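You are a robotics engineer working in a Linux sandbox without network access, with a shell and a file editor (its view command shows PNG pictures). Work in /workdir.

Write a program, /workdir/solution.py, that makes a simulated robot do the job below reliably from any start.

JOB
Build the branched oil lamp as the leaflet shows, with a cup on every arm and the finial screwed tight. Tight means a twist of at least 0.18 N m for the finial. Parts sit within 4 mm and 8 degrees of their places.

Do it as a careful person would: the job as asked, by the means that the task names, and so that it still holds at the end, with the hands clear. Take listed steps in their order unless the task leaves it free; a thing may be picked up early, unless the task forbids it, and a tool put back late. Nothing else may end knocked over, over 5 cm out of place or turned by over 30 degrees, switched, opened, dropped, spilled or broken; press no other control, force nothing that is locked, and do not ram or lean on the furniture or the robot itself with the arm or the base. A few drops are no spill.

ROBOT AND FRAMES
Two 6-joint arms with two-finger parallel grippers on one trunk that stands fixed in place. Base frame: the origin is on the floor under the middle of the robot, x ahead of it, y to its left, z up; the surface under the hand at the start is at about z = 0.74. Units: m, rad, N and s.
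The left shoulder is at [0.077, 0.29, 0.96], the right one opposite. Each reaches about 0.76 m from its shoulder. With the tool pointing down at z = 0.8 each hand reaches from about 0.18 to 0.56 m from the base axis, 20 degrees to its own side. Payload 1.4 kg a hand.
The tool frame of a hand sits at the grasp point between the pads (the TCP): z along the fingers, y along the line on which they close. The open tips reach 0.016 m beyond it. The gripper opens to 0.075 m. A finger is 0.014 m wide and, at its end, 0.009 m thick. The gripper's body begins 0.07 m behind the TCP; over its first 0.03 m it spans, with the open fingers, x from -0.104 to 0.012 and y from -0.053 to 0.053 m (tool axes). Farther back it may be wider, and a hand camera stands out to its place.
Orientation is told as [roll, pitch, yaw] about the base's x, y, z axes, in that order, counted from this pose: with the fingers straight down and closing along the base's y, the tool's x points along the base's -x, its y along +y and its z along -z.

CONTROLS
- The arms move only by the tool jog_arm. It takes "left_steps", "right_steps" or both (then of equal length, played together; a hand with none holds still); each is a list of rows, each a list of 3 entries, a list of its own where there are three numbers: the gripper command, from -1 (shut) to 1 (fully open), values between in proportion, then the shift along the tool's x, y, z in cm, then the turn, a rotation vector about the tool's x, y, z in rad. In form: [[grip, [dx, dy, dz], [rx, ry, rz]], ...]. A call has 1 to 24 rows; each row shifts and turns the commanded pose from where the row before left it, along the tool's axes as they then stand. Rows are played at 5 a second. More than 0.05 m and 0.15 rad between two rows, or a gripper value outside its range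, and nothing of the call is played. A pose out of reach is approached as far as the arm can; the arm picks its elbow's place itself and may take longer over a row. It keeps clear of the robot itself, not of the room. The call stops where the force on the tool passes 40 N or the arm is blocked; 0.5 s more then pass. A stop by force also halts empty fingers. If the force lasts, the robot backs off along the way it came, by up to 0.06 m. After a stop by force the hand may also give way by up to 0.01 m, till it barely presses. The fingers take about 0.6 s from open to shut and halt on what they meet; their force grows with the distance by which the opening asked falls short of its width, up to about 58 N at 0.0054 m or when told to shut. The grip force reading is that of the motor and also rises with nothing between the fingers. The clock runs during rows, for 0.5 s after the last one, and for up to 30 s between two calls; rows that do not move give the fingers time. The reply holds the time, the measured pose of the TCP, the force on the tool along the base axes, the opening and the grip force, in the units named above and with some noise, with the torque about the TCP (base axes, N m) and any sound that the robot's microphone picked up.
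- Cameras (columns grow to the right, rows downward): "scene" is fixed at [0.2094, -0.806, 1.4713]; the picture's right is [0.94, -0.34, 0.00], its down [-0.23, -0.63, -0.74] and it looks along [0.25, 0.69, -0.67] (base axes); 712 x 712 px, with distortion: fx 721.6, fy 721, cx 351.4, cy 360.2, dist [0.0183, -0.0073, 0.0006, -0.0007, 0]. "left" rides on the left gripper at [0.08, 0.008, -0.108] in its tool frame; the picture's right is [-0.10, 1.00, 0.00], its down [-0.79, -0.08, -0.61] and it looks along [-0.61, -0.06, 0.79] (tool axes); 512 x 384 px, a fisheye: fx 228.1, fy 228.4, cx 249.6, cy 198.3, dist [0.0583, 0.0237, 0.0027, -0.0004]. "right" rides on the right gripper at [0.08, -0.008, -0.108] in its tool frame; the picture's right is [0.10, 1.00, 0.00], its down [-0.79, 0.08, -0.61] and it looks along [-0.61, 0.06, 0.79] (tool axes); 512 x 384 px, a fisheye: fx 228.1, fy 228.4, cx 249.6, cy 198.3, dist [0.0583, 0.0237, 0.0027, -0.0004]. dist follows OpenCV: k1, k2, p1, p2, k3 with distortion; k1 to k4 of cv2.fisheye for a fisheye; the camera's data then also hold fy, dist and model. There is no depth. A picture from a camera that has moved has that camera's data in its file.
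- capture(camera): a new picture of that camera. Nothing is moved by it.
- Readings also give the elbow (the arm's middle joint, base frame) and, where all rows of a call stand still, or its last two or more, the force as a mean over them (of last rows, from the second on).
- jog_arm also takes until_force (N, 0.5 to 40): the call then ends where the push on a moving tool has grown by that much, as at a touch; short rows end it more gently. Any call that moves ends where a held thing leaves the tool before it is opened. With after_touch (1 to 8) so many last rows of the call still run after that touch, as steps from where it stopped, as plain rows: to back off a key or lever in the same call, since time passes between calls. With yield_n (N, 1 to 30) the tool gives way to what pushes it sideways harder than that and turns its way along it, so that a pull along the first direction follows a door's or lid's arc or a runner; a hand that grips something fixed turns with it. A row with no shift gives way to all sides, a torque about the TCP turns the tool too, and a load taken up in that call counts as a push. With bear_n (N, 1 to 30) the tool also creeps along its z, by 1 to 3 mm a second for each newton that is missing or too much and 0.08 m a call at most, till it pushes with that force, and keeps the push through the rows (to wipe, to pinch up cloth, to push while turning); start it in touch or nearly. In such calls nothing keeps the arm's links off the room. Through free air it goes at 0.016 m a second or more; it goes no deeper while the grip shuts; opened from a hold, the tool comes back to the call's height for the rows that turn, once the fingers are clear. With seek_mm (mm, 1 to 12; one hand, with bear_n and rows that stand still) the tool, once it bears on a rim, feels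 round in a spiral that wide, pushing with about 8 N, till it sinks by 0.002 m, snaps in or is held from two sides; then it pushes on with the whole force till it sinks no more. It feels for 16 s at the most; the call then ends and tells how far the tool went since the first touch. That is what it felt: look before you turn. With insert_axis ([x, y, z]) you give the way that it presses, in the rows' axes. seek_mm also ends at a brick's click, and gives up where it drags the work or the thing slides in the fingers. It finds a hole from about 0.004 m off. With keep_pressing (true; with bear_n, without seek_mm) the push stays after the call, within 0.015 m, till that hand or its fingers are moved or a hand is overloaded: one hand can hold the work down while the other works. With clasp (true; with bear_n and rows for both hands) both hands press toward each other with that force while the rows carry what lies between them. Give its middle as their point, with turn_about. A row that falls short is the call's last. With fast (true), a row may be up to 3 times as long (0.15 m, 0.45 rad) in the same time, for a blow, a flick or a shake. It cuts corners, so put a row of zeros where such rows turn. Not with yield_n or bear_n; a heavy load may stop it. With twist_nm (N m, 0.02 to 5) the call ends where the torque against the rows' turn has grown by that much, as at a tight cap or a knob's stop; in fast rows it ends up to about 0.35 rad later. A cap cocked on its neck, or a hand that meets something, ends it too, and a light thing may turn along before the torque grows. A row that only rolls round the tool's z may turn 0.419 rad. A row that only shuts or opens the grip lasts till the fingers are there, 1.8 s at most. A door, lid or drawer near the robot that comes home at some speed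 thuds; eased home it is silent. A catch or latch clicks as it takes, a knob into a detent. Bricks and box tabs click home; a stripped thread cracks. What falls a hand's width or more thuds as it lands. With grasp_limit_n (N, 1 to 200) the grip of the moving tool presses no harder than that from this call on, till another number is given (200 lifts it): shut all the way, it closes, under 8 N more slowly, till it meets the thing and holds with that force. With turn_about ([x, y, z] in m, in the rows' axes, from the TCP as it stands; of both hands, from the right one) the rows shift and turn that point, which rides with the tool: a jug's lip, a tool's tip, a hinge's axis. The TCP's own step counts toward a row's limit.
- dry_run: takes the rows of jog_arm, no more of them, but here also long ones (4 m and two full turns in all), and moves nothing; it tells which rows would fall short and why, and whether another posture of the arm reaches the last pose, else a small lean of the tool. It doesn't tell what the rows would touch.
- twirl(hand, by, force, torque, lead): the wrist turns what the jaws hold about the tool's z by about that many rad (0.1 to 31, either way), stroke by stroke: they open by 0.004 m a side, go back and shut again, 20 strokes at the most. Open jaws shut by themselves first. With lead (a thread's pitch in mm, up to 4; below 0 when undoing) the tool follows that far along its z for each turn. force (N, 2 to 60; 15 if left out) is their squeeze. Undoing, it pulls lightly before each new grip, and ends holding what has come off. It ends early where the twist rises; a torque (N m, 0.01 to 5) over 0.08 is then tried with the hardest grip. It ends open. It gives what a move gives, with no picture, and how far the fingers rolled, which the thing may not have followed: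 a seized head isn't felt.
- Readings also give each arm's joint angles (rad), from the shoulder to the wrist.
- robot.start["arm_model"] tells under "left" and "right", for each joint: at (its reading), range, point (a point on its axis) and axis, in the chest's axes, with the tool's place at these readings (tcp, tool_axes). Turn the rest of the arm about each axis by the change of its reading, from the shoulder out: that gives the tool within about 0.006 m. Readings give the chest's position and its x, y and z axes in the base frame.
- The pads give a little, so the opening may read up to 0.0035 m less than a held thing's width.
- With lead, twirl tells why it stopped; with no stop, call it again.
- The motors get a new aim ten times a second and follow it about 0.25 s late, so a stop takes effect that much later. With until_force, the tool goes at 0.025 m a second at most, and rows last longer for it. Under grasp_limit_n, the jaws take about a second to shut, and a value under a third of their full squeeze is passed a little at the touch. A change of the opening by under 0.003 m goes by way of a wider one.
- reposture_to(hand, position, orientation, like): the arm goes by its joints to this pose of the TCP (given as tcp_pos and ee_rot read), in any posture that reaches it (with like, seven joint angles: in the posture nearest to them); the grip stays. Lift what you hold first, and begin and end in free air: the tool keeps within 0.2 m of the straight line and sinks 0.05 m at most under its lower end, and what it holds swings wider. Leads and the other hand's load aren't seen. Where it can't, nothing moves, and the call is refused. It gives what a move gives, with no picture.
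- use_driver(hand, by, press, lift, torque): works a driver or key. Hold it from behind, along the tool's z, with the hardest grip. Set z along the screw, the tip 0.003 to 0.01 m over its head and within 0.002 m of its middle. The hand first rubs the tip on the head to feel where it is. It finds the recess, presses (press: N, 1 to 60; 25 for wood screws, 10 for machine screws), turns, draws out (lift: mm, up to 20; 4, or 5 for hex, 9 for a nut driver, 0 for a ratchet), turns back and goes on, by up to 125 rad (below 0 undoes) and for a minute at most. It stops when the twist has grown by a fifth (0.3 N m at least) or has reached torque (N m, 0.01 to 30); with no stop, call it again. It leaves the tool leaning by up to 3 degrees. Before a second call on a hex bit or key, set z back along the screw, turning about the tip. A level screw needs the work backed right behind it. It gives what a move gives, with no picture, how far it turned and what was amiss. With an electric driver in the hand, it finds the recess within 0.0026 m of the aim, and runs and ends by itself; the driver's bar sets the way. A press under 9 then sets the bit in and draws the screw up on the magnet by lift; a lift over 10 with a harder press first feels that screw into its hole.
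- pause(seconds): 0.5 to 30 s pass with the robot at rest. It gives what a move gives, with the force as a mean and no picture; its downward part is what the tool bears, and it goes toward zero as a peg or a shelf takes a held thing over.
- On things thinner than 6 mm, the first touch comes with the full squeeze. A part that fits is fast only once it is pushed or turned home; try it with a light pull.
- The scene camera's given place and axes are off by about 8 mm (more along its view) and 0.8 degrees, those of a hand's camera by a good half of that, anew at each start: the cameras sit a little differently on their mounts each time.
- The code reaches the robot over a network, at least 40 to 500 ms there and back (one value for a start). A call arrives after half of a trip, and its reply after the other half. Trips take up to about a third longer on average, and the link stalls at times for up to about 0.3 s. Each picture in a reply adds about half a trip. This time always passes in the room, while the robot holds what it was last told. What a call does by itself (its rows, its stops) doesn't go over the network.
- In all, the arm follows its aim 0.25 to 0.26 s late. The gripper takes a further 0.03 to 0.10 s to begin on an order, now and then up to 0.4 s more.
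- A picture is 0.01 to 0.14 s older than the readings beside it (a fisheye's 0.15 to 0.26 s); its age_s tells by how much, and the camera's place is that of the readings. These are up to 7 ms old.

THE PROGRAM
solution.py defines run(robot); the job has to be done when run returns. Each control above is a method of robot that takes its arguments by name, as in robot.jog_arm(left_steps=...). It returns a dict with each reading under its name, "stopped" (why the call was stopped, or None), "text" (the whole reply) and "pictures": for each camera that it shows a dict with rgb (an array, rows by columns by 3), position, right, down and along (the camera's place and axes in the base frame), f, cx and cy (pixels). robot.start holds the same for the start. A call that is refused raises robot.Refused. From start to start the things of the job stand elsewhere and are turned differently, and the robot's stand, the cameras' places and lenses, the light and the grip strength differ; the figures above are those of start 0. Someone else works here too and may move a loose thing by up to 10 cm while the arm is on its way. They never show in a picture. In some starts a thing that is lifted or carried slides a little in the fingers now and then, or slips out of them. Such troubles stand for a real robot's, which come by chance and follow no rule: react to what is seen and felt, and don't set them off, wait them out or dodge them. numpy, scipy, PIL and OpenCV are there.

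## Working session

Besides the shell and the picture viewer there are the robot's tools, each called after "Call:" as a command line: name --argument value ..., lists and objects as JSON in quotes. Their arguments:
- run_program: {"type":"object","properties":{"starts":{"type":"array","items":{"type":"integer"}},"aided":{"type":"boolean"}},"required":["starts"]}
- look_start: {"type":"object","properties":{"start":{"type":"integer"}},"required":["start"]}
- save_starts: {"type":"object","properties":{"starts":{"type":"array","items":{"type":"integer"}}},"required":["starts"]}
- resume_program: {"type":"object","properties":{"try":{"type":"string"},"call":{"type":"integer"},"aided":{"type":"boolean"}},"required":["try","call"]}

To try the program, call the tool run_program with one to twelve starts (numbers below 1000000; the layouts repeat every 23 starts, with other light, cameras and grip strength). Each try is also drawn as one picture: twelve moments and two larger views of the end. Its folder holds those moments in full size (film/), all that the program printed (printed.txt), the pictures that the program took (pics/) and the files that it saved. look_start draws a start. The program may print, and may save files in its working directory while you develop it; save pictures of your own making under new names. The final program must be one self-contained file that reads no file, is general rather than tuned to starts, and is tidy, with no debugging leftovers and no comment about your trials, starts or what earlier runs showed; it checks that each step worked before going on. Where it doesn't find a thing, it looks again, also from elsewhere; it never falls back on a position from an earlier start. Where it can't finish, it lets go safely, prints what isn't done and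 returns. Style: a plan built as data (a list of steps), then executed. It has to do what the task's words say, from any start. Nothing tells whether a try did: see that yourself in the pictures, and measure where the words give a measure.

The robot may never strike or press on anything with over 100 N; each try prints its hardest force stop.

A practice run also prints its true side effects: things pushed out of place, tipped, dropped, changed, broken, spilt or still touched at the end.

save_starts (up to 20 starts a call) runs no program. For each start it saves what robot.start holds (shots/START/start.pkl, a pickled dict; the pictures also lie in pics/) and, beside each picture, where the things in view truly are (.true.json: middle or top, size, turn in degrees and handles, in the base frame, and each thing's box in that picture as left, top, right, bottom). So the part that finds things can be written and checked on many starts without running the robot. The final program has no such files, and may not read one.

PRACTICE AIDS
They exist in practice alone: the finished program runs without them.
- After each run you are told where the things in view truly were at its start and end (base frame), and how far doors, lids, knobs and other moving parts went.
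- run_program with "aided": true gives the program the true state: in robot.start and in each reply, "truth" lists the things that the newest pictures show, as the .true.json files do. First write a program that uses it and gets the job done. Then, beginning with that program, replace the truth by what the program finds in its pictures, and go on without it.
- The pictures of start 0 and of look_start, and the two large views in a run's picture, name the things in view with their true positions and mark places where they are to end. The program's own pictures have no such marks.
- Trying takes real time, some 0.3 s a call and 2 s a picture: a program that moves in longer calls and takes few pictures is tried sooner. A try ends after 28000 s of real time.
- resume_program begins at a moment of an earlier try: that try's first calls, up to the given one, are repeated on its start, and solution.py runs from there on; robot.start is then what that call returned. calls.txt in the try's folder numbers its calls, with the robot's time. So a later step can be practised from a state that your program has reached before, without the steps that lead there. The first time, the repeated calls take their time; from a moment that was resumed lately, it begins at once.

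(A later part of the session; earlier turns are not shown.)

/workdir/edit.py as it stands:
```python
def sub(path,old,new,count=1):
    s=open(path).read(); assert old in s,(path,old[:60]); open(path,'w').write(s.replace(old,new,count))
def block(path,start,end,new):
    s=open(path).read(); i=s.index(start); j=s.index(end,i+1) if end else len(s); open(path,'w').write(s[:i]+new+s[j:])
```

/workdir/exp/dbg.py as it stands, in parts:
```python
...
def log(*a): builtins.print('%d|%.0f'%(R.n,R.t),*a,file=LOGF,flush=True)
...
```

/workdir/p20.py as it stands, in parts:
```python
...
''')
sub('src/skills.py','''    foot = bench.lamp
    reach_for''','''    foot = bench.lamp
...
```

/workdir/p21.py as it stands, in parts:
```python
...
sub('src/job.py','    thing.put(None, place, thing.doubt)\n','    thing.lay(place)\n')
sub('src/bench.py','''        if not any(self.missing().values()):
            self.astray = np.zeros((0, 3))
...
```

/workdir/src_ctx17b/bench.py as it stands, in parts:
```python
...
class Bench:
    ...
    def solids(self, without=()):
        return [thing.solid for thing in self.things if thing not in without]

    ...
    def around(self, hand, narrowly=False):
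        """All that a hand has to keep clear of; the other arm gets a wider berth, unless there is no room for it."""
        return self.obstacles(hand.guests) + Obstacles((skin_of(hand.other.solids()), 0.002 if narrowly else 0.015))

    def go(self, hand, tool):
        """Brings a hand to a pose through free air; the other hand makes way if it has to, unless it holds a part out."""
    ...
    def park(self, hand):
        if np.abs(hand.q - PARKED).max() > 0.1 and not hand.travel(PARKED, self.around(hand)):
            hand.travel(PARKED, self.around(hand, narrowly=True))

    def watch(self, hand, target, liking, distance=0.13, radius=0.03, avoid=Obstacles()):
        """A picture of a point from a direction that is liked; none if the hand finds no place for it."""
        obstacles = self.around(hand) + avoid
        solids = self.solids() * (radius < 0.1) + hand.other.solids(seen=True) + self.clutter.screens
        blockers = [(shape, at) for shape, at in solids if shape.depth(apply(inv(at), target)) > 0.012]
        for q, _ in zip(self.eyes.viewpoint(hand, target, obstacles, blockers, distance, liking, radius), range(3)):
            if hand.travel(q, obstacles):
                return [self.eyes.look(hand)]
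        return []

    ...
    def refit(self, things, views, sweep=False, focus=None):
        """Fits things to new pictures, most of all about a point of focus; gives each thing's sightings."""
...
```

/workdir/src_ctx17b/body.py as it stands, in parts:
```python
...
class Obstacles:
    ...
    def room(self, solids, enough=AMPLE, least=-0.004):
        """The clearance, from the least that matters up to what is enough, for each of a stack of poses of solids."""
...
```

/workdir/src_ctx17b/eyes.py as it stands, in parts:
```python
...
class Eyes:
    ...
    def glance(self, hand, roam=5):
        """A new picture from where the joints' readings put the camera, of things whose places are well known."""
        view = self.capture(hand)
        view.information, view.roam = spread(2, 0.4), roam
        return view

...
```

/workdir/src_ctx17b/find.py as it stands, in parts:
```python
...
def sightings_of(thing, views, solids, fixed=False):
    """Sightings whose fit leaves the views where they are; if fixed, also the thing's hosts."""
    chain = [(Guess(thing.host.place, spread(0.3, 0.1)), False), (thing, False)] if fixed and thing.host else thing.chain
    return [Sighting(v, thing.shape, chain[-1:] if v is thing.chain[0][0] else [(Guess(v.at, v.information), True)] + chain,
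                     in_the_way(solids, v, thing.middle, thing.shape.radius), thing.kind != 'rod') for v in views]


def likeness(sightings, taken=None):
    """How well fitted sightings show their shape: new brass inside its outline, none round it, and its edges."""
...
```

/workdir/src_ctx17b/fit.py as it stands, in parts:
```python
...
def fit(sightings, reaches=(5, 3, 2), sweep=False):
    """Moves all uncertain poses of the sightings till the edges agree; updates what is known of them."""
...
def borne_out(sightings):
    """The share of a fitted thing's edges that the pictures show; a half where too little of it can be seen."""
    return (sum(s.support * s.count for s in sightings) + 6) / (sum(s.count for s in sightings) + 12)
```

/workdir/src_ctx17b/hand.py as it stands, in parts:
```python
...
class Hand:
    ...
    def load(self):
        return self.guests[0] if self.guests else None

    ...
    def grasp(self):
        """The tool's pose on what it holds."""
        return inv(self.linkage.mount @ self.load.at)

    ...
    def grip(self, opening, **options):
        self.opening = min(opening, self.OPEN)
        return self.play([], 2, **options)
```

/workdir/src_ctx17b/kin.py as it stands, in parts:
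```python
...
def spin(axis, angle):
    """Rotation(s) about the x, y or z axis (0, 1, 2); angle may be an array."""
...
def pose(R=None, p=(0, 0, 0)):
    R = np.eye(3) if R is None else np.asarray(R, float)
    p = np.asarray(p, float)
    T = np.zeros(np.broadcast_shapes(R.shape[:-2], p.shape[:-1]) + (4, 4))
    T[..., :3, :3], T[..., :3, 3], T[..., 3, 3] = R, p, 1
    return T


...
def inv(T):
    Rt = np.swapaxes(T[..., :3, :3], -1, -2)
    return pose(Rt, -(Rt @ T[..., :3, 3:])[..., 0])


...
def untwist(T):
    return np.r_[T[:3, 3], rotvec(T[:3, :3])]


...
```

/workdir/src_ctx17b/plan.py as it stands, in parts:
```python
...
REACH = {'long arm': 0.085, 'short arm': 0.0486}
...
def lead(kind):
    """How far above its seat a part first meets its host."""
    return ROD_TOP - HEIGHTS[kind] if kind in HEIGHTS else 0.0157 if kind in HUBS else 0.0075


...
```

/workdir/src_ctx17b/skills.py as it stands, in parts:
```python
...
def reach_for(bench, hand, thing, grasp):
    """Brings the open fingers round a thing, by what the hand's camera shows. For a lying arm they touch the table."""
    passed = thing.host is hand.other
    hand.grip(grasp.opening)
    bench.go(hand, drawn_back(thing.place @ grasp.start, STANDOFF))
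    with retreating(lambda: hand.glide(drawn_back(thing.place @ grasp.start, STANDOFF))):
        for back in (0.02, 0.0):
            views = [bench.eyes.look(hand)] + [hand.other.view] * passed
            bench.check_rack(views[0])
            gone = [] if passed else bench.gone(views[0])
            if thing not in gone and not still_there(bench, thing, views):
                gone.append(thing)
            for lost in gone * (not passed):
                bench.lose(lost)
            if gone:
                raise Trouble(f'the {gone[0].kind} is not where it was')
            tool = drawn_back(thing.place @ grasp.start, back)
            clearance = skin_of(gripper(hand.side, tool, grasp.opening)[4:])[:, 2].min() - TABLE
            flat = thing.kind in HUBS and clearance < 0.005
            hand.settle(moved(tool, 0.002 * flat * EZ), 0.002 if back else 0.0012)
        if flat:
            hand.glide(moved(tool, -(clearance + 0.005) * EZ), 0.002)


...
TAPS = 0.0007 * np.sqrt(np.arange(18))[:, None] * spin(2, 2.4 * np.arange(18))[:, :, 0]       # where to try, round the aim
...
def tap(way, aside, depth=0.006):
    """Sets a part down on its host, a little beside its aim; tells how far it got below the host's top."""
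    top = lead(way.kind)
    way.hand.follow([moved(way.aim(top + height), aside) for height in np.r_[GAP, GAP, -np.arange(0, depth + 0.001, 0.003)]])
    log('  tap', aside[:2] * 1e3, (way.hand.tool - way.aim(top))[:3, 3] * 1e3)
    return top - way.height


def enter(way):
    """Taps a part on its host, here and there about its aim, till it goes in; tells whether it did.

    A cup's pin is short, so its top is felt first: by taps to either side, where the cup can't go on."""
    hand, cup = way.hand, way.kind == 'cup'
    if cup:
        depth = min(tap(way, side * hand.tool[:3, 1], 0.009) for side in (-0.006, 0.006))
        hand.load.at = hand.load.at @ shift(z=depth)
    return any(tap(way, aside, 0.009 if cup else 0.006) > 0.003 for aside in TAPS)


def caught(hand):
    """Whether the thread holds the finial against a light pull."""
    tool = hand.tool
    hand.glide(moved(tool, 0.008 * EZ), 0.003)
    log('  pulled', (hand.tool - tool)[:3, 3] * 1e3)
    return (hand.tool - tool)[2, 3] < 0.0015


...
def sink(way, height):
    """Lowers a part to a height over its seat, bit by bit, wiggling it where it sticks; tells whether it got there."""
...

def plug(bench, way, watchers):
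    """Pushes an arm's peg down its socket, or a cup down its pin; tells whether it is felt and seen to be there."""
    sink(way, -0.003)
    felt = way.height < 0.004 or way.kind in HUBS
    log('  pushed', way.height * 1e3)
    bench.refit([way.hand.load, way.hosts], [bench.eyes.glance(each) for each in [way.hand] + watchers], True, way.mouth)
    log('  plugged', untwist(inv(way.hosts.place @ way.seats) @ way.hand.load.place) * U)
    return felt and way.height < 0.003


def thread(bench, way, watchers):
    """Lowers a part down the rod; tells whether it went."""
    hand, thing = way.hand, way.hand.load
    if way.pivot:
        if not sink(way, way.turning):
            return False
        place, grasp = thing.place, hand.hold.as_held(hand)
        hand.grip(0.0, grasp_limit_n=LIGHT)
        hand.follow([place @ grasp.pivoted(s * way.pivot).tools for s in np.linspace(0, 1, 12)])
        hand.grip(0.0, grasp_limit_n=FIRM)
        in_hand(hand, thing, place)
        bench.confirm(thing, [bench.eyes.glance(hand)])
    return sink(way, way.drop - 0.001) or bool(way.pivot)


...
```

View /workdir/v/m.png

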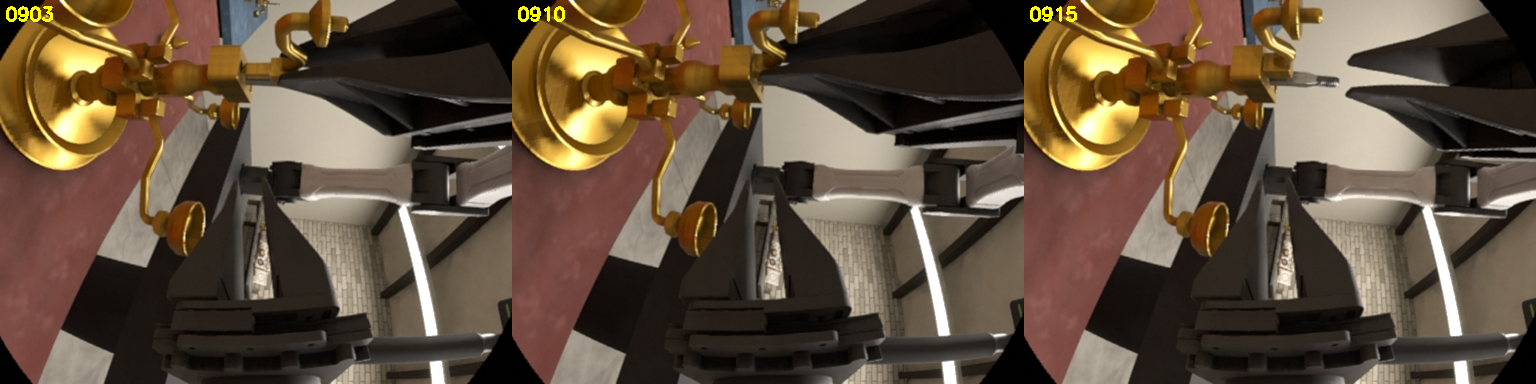

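```bash
cd /workdir && cat > p24.py <<'E'
from edit import *
S='src/skills.py'
sub(S,"""    hand.grip(grasp.opening)
    bench.go(""","""    bench.spread_fingers(hand, grasp.opening)
    bench.go(""")
sub('src/bench.py',"""    def watch(self, hand,""","""    def spread_fingers(self, hand, opening):
        \"\"\"Sets the opening of an empty hand; it moves away first, if its fingers would come close to something.\"\"\"
        now, then = (self.around(hand, True).room(hand.solids(hand.q[None], width))[0] for width in (None, opening))
        if then < min(now - 0.001, 0.014):
            self.park(hand)
        hand.grip(opening)

    def watch(self, hand,""")
block(S,'def enter(way):','def caught(hand):','''def enter(way):
    """Taps a part on its host, here and there about its aim, till it goes in; tells whether it did.

    Many taps would drag an arm aside, so a cup gets only a few."""
    return any(tap(way, aside) > 0.003 for aside in TAPS[:7 if way.kind == 'cup' else None])


''')
block(S,'def plug(bench, way, watchers):','def thread(bench','''def on_pin(bench, way, views):
    """Whether the pictures show the held cup down on its pin, rather than standing on top of it.

    The hub tips under a light push, so the cup may sink just as far in either case: the arm is fitted both ways."""
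    arm, start, height, tries = way.hosts, way.hosts.at, way.height, []
    for above, benefit in ((0.0, 0.0), (lead('cup'), 0.1)):
        arm.at, arm.information = start @ pose(spin(1, (above - height) / REACH[arm.kind])), arm.doubt
        sightings = sightings_of(arm, views, bench.solids([arm]) + bench.clutter.screens, fixed=True)
        fit(sightings)
        tries.append((borne_out(sightings) + likeness(sightings) + benefit, way.height))
    log('  on pin', height * 1e3, np.array(tries) * (1, 1000))
    arm.at, (score, height) = start, max(tries)
    return score > 0.85 and height < 0.004


def plug(bench, way, watchers):
    """Pushes an arm's peg down its socket, or a cup down its pin; tells whether it is felt and seen to be there."""
    sink(way, -0.003)
    log('  pushed', way.height * 1e3)
    views = [bench.eyes.glance(each) for each in [way.hand] + watchers]
    if way.kind == 'cup':
        return way.height < 0.004 and on_pin(bench, way, views)
    bench.refit([way.hand.load, way.hosts], views, True, way.mouth)
    log('  plugged', untwist(inv(way.hosts.place @ way.seats) @ way.hand.load.place) * U)
    return way.height < 0.003


''')
E
python3 p24.py; cat edit.py; W=200 ./lg.sh 031_start134 0 300 "plan_\|glide\|settle" | cut -c1-210 | head -90
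```

```text
def sub(path,old,new,count=1):
    s=open(path).read(); assert old in s,(path,old[:60]); open(path,'w').write(s.replace(old,new,count))
def block(path,start,end,new):
    s=open(path).read(); i=s.index(start); j=s.index(end,i+1) if end else len(s); open(path,'w').write(s[:i]+new+s[j:])
0|0 cwd /workdir/runs/031_start134
51|85  search 24 found [('cross hub', [448.0, -487.0, 749.0], 0.91), ('straight hub', [298.0, -302.0, 749.0], 0.86), ('tall baluster', [310.0, -214.0, 770.0], 0.79)] missing {'foot': 1, 'long arm': 3,
87|221  search 4 found [('cup', [534.0, -22.0, 754.0], 0.84)] missing {'foot': 1, 'long arm': 3, 'short arm': 1, 'cup': 2}
100|255  search 5 found [('cup', [590.0, 75.0, 754.0], 0.84), ('short arm', [622.0, 191.0, 747.0], 0.84), ('cup', [560.0, -26.0, 754.0], 0.8)] missing {'foot': 1, 'long arm': 2}
111|279  search 5 found [('long arm', [234.0, 13.0, 747.0], 0.82), ('long arm', [427.0, -18.0, 747.0], 0.81)] missing {'foot': 1}
122|301  search 5 found [] missing {'foot': 1}
124|311    STOP jog_arm stopped in row 19 (right hand): the arm was blocked (forearm on someth
126|318    STOP jog_arm stopped in row 5 (right hand): the arm was blocked (forearm on somethi
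130|330    STOP jog_arm stopped in row 4 (right hand): the arm was blocked (forearm on somethi
150|379  search 5 found [] missing {'foot': 1}
161|403  search 5 found [] missing {'foot': 1}
172|425  search 5 found [] missing {'foot': 1}
183|444  search 5 found [] missing {'foot': 1}
183|444 PRINT find the parts: the foot is not to be seen
218|544  search 5 found [] missing {'foot': 1}
231|572  search 5 found [] missing {'foot': 1}
242|596  search 5 found [] missing {'foot': 1}
253|620  search 5 found [] missing {'foot': 1}
269|656   fit foot [ 0.6 -0.6 -0.  -0.  -0.  -0.2] l=0.73 s=0.85/192,0.84/172 | rod [ 0.4 -0.5 -0.1 -0.  -0.1 -0.2] l=0.01 s=0.40/229,0.29/220 loc [1, 1]
269|656  search 5 found [('foot', [538.0, -254.0, 752.0], 0.55), ('rod', [539.0, -254.0, 860.0], 0.0)] missing {}
269|656  > pick right cup[ 405. -154.  754.] grasp pinch [ 0. -0. 24.] z [ 0.22 -0.11 -0.97] d 1.0
273|666   fit cup [ 0.  0. -0. -0.  0.  0.] l=0.82 s=0.77/100 loc [1]
275|670   fit cup [ 0.1  0.1 -0.1 -0.   0.  -0. ] l=0.84 s=0.77/103 loc [1]
277|676   width 39.7 of 40.6
279|678   fit cup [ 0.1  0.  -0.1 -0.   0.   0. ] l=0.80 s=0.82/64 loc [1]
279|678  > put_down right
282|685   fit cup [-0.   0.   0.   0.1 -0.   0. ] l=0.79 s=0.75/65 loc [1]
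288|694   fit cup [ 0.1  0.  -0.1  0.   0.  -0. ] l=0.83 s=0.77/103 loc [1]
288|694  > pick right cup[ 398. -234.  754.] grasp pinch [ 0. -0. 24.] z [ 0.1  -0.13 -0.99] d 1.7
291|701   fit cup [ 0.  0. -0.  0.  0. -0.] l=0.85 s=0.84/89 loc [1]
293|706   fit cup [ 0.1  0.  -0.1  0.   0.   0. ] l=0.79 s=0.70/102 loc [1]
294|707 PRINT place the foot: the long arm is not where it was
```

```bash
cd /workdir && python3 - <<'E'
import cv2
im=cv2.imread('runs/031_start134/film.png'); cv2.imwrite('v/m.png',im)
E
sed -n 128,369p src/find.py; grep "^51|" runs/031_start134/log.txt | cut -c1-400
```

```text
        self.rng = np.random.default_rng(len(views))
        self.taken = {view: np.zeros(view.hidden.shape, np.uint8) for view in views}
        for solid in known:
            self.account(*solid)

    def account(self, shape, at):
        self.solids.append((shape, at))
        for view in self.views:
            window, covered = silhouette(view, shape, at)
            if covered.size:
                self.taken[view][window] |= widened(covered, 2)

    def agreement(self, points, slack):
        """From zero to one: how well the views agree on new brass at the points, give or take some pixels."""
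        against, support, shades = np.zeros(len(points)), np.zeros(len(points)), []
        possible = self.clutter.possible(points)
        for shape, at in self.clutter.screens + [self.clutter.top]:
            depth, top = shape.depth(apply(inv(at), points)), apply(at, shape.skin)[:, 2].max()
            shades.append((shape, inv(at), (depth < 0.04 + 0.5 * (top - TABLE)) & (points[:, 2] < top)))
            possible &= depth > -0.004
        alive = np.nonzero(possible)[0]
        for view in self.views:
            uv = view.pixels(points[alive])
            seen = sample(widened(view.evidence, slack) if slack else view.evidence, uv)
            weight = np.minimum(0.15 / ((points[alive] - view.at[:3, 3]) ** 2).sum(1), 1) ** 1.5
            for shape, back, shaded in shades:
                close = np.nonzero(shaded[alive])[0]
                weight[close[shape.hides(apply(back, points[alive[close]]), apply(back, view.at[:3, 3]))]] = 0
            against[alive] += weight * np.maximum(-seen, 0)
            support[alive] += np.sqrt(weight) * np.maximum(seen, 0) * (1 - sample(self.taken[view], uv))
            alive = alive[against[alive] < 3.5]
        return np.exp(-against * 5 / (support + 2.5)) * np.clip(support - 0.9, 0, 1)

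    def lumps(self, grid):
        """The lumps of new brass on a coarse grid: the corner and the finer cells' agreement of each."""
        layers = np.array_split(grid, 1 + grid.size // 200000, 2)
        coarse = np.dstack([self.agreement(layer.reshape(-1, 3), 2).reshape(layer.shape[:3]) for layer in layers])
        labels = ndimage.label(coarse > 0.4, np.ones((3, 3, 3)))[0]
        for k, box in enumerate(ndimage.find_objects(labels)):
            if (labels[box] == k + 1).sum() > 12:
                mine = ndimage.binary_dilation(np.pad(labels[box] == k + 1, 2), np.ones((3, 3, 3)))
                mine, corner = np.kron(mine, np.ones((2, 2, 2), bool)), grid[box][0, 0, 0] - 4.5 * self.CELL
                cells = np.zeros(mine.shape, np.float32)
                cells[mine] = self.agreement(corner + np.argwhere(mine) * self.CELL, 0)
                if (cells > 0.5).sum() > 60:
                    yield corner, cells

    def match(self, kind, posture, corner, cells):
        """How well a part in some posture fits a lump at best, and in which pose."""
        shape, rng, full = SHAPES[kind], self.rng, np.argwhere(cells > 0.5) * self.CELL + corner
        inner, outer = shape.probes
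        probes = (np.vstack([inner, outer]) - shape.middle).astype(np.float32) / self.CELL
        weights = np.r_[np.full(len(inner), 1 / len(inner)), np.full(len(outer), -0.6 / len(outer))].astype(np.float32)

        def worth(R, p):
            at = (R.reshape(-1, 3).astype(np.float32) @ probes.T).reshape(len(R), 3, -1)
            at += ((p - corner) / self.CELL + 0.5)[..., None]
            return cells.ravel()[np.ravel_multi_index(at.astype(int).transpose(1, 0, 2), cells.shape, mode='clip')] @ weights

        standing = posture == 'usual' and 'arm' not in kind
        downs = [-EZ] if standing or posture in ('racked', 'leaning') else shape.rests[:2 if posture == 'usual' else None]
        n = 300 if standing else int(30000 * shape.radius * min(len(downs) + 1, 5))
        rests, rest = np.array([swing(down, -EZ) for down in downs]), rng.integers(0, len(downs), n)
        lying = np.arange(n) < {'leaning': 0, 'tumbled': n // 2}.get(posture, n)
        lean = Rotation.from_rotvec(rng.normal(0, 0.25, (n, 3)) * ~lying[:, None]).as_matrix()
        R = lean @ spin(2, rng.uniform(0, 2 * np.pi, n)) @ rests[rest]
        p = full[rng.integers(0, len(full), n)] - (R @ probes[rng.integers(0, len(inner), n), :, None])[..., 0] * self.CELL
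        p[lying, 2] = TABLE - (rests[:, 2] @ (shape.skin - shape.middle).T).min(1)[rest[lying]]
        p[:, 2] += (posture == 'racked') * (Clutter.RACK_HEIGHT - 0.0157)
        for size, kept in ((0.004, 40), (0.003, 25), (0.002, 12), (0.0015, 6), (0.001, 3)):
            best = np.argsort(-worth(R, p))[:kept // 3 if standing else kept]
            R, p, n = np.repeat(R[best], 20, 0), np.repeat(p[best], 20, 0), 20 * len(best)
            change = rng.normal(0, size, (n, 6)) * (np.arange(n) % 20 > 0)[:, None]
            change[::1 if standing else 2, 2:5] = 0
            R, p = Rotation.from_rotvec(change[:, 3:] / shape.radius).as_matrix() @ R, p + change[:, :3]
        scores = worth(R, p)
        at = pose(R[scores.argmax()], p[scores.argmax()]) @ shift(*-shape.middle)
        covered = cKDTree(apply(at, shape.skin)[:, :2]).query(full[::1 + len(full) // 300, :2])[0] < 0.005
        return scores.max() + 0.5 * covered.mean(), at

    def fitted(self, kind, at):
        thing = Thing(kind, at)
        sightings = sightings_of(thing, showing(self.views, thing), self.solids)
        fit(sightings, (12,) + WIDE if kind in ('foot', 'dish') else WIDE[1:])
        thing.likeness = likeness(sightings, self.taken) - (0 if thing.standing or 'arm' in kind else 0.12)
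        return thing

    def rolled(self, thing):
        """Fits of a round part that has been tipped about its middle, this way and that: its lump hardly tells how."""
        turns = [spin(2, yaw) @ spin(1, tilt) for tilt in np.radians((55, 80, 105, 130)) for yaw in np.arange(10) * np.pi / 5]
        fits = [self.fitted(thing.kind, pose(R, thing.middle - R @ thing.shape.middle)) for R in turns]
        return [self.fitted(thing.kind, each.at) for each in sorted(fits, key=lambda each: -each.likeness)[:3]]

    def offers(self, corner, cells, kinds):
        """The things that a lump may be, fitted to the pictures."""
        full, things = corner + np.argwhere(cells > 0.5) * self.CELL, []
        kinds = [kind for kind in kinds if SHAPES[kind].radius < 0.9 * np.linalg.norm(np.ptp(full, axis=0))]
        racked = any((shape.depth(apply(inv(at), full - 0.01 * EZ)) < 0).sum() > 40 for shape, at in self.clutter.rack)
        for posture in ('racked', 'usual', 'leaning', 'tumbled')[not racked:]:
            if max((thing.likeness for thing in things), default=0) > 0.64:
                break
            matches = [(*self.match(kind, posture, corner, cells), kind) for kind in kinds
                       if posture == 'usual' or kind != 'foot' and (posture != 'racked' or 'arm' in kind)]
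            matches.sort(key=lambda match: -match[0])
            for score, at, kind in matches[:3]:
                if score > max(0.45, matches[0][0] - 0.22):
                    things.append(self.fitted(kind, at))
                    if 0.15 < things[-1].likeness < 0.6:
                        things.append(self.fitted(kind, things[-1].at))
        best = max(things, key=lambda thing: thing.likeness, default=None)
        if best and 0.25 < best.likeness < 0.64 and best.shape.radius < 0.04 and 'arm' not in best.kind:
            things += self.rolled(best)
        return things

    def run(self, low, high, wanted):
        """Finds up to the wanted numbers of each kind in a box of space, the likeliest things first."""
        wanted, found, offers = dict(wanted), [], []
        grids = [lattice(low, high, 2 * self.CELL)]
        while grids and any(wanted.values()):
            kinds = [kind for kind in wanted if wanted[kind]]
            for corner, cells in [lump for grid in grids for lump in self.lumps(grid)]:
                room = np.maximum(corner, low), np.minimum(corner + np.array(cells.shape) * self.CELL, high)
                offers += [(room, thing) for thing in self.offers(corner, cells, kinds)]
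            grids, settled = [], set()
            for room, thing in sorted(offers, key=lambda offer: -offer[1].likeness):
                clash = any((other.shape.depth(apply(inv(other.at) @ thing.at, thing.shape.probes[0])) < 0).mean() > 0.08
                            for other in found if np.linalg.norm(other.middle - thing.middle) < 0.15)
                if id(room) not in settled and wanted[thing.kind] and thing.likeness > self.LIKELY and not clash:
                    settled.add(id(room))
                    wanted[thing.kind] -= 1
                    found.append(thing)
                    self.account(*thing.solid)
                    grids.append(lattice(*room, 2 * self.CELL))
            offers = []
        return found


# ---------------------------------------------------------------- what else is on the table

def voted(views, images, points, reach=0.8):
    """In which share of the views within reach the points are marked, given an image of marks for each."""
    near = [v.sample(v.clear, points) * (np.linalg.norm(points - v.at[:3, 3], axis=-1) < reach) for v in views]
    return sum(view.sample(image, points) * w for view, image, w in zip(views, images, near)) / (sum(near) + 1e-6)


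class Clutter:
    """The table's outline, the rack, and a height map of all that is not bare table."""
    CELL, CORNER, RACK_HEIGHT = 0.003, np.array([0.08, -0.96, TABLE]), 0.022

    def __init__(self, views, base):
        self.grid = lattice(self.CORNER, (1.04, 0.96, TABLE + 0.001), self.CELL)[:, :, 0]
        tables = [cv2.erode(view.table().astype(np.uint8), np.ones((3, 3), np.uint8)) for view in views]
        bare = voted(views, tables, self.grid)
        broad, bare = ndimage.binary_opening(bare > 0.5, np.ones((11, 11))), bare > 0.05
        self.top = self.rectangle(ndimage.binary_dilation(broad & self.largest(bare), np.ones((5, 5))), -0.04, -0.001)
        self.bare, self.base, self.rack = bare & self.inside, base, []
        taken = ndimage.binary_opening(self.inside & ~bare & (self.grid[..., 0] > 0.24), np.ones((2, 2)))
        self.height, rising = np.zeros(bare.shape), taken.copy()
        for z in np.arange(0.01, 0.3, 0.01):
            self.height[rising] = z
            rising[rising] = voted(views, tables, self.grid[rising] + z * EZ) < 0.05
        pale = [((red < -0.25) & (yellow < 0.15)).astype(np.uint8) for red, yellow in (view.ratios(0.8) for view in views)]
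        leaflet = self.largest(taken & ndimage.binary_closing(voted(views, pale, self.grid) > 0.5, np.ones((9, 9))))
        slope = np.cumsum(ndimage.binary_dilation(leaflet, np.ones((3, 15))), 0) * self.CELL * 1.9
        self.height = np.where(ndimage.binary_dilation(leaflet, np.ones((7, 3))), np.minimum(slope, 0.3), self.height)
        self.leaflet = ndimage.binary_dilation(leaflet, np.ones((3, 21)))
        self.find_rack(views)

    @property
    def inside(self):
        return self.top[0].depth(apply(inv(self.top[1]), self.grid - 0.02 * EZ)) < -0.008

    @property
    def screens(self):
        """What may hide a part, besides other parts."""
        return self.rack + [(BEAM, self.base)]

    def find_rack(self, views):
        wood = [((view.ratios(0.8)[1] > 0.15) & (view.evidence < 0)).astype(np.uint8) for view in views]
        wood = ndimage.binary_closing(voted(views, wood, self.grid + self.RACK_HEIGHT * EZ, 0.6) > 0.5, np.ones((5, 5)))
        wood = self.largest(ndimage.binary_opening(wood & self.inside, np.ones((7, 7))))
        if wood.sum() * self.CELL ** 2 > 0.01:
            self.rack = [self.fit_rack(wood, views)]
            self.erase(*self.rack[0])

    def rack_gone(self, view):
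        """Whether a picture shows bare table where the rack should be."""
        top = np.vstack([apply(at, shape.skin * (0.75, 0.75, 1)) for shape, at in self.rack] + [np.zeros((0, 3))])
        top = top[(top[:, 2] > TABLE + 0.02) & (np.linalg.norm(top - view.at[:3, 3], axis=1) < 0.35)]
        return view.sample(cv2.erode(view.table().astype(np.uint8), np.ones((9, 9), np.uint8)), top).sum() > 40

    @staticmethod
    def largest(mask):
        labels, n = ndimage.label(mask)
        return labels == 1 + np.bincount(labels.ravel())[1:].argmax() if n else mask

    def rectangle(self, mask, low, high):
        """The box, between two heights over the table, that just covers a mask's cells."""
        middle, sides, angle = cv2.minAreaRect(self.grid[mask][:, :2].copy())
        shape = box(*(1000 * (np.array(sides) + self.CELL)), (1000 * low, 1000 * high), min(sides) / 25)
        return shape, pose(spin(2, np.radians(angle)), np.r_[middle, TABLE])

    def fit_rack(self, mask, views):
        """The rack as its edges show it; failing that, as its colour does."""
        rough, at = self.rectangle(mask, 0, self.RACK_HEIGHT)
        size = np.ptp(rough.skin, axis=0)
        shape, lengthwise = box(124, 250, (0, 1000 * self.RACK_HEIGHT), 0.005), pose(spin(2, np.pi / 2 * (size[0] > size[1])))
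        for aside in (0, -0.012, 0.012):
            rack = Guess(at @ lengthwise @ shift(x=aside), spread((8, 8, 0.2), (0.1, 0.1, 4)))
            sightings = [Sighting(view, shape, [(Guess(view.at, view.information), True), (rack, False)], brass=False)
                         for view in views if np.linalg.norm(view.at[:3, 3] - at[:3, 3]) < 0.5]
            fit(sightings, (12,) + WIDE)
            if borne_out(sightings) > 0.4:
                return shape, rack.at
        return rough, at

    def cells(self, points):
        cells = ((points - self.CORNER)[..., :2] / self.CELL).round().astype(np.int32)
        return np.clip(cells, 0, np.array(self.bare.shape) - 1)

    def possible(self, points):
        """Where a part can be: anywhere but in the leaflet, whose drawings look like brass."""
        return ~self.leaflet[tuple(self.cells(points).T)]

    def erase(self, shape, at):
        """Takes what a known thing accounts for out of the height map."""
        cells = self.cells(apply(at, shape.skin)).astype(np.int32)
        covered = cv2.fillConvexPoly(np.zeros(self.height.shape, np.uint8), cv2.convexHull(cells[:, ::-1].copy()), 1)
        self.height[(widened(covered, 3) > 0) & (self.height < 0.15)] = 0

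    def update(self):
        """Renews the points on the height map, on the rack and on the wall behind the table."""
        back = self.grid[self.bare][:, 0].max()
        height = self.height * ndimage.binary_opening(self.height > 0, np.ones((4, 4)))
        doubtful = ndimage.binary_opening(height > 0, np.ones((9, 9))) & (self.grid[..., 0] > back - 0.16) & (height < 0.15)
        height = np.maximum(height, 0.2 * ndimage.binary_dilation(doubtful, np.ones((9, 9))))
        height = ndimage.maximum_filter(height, 2)[::2, ::2]
        lowest, points = ndimage.minimum_filter(height, 3), [skin_of(self.rack)]
        for below in np.arange(0, 0.3, 0.008):
            side = (height > 0) & (height - below > lowest - 0.004)
            points.append(self.grid[::2, ::2][side] + np.outer(height[side] - below, EZ))
        self.points = np.vstack(points + [lattice((back, -0.9, TABLE), (back + 0.001, 0.9, 1.4), 0.03).reshape(-1, 3)])
51|85  search 24 found [('cross hub', [448.0, -487.0, 749.0], 0.91), ('straight hub', [298.0, -302.0, 749.0], 0.86), ('tall baluster', [310.0, -214.0, 770.0], 0.79)] missing {'foot': 1, 'long arm': 3, 'short arm': 1, 'cup': 3}
```

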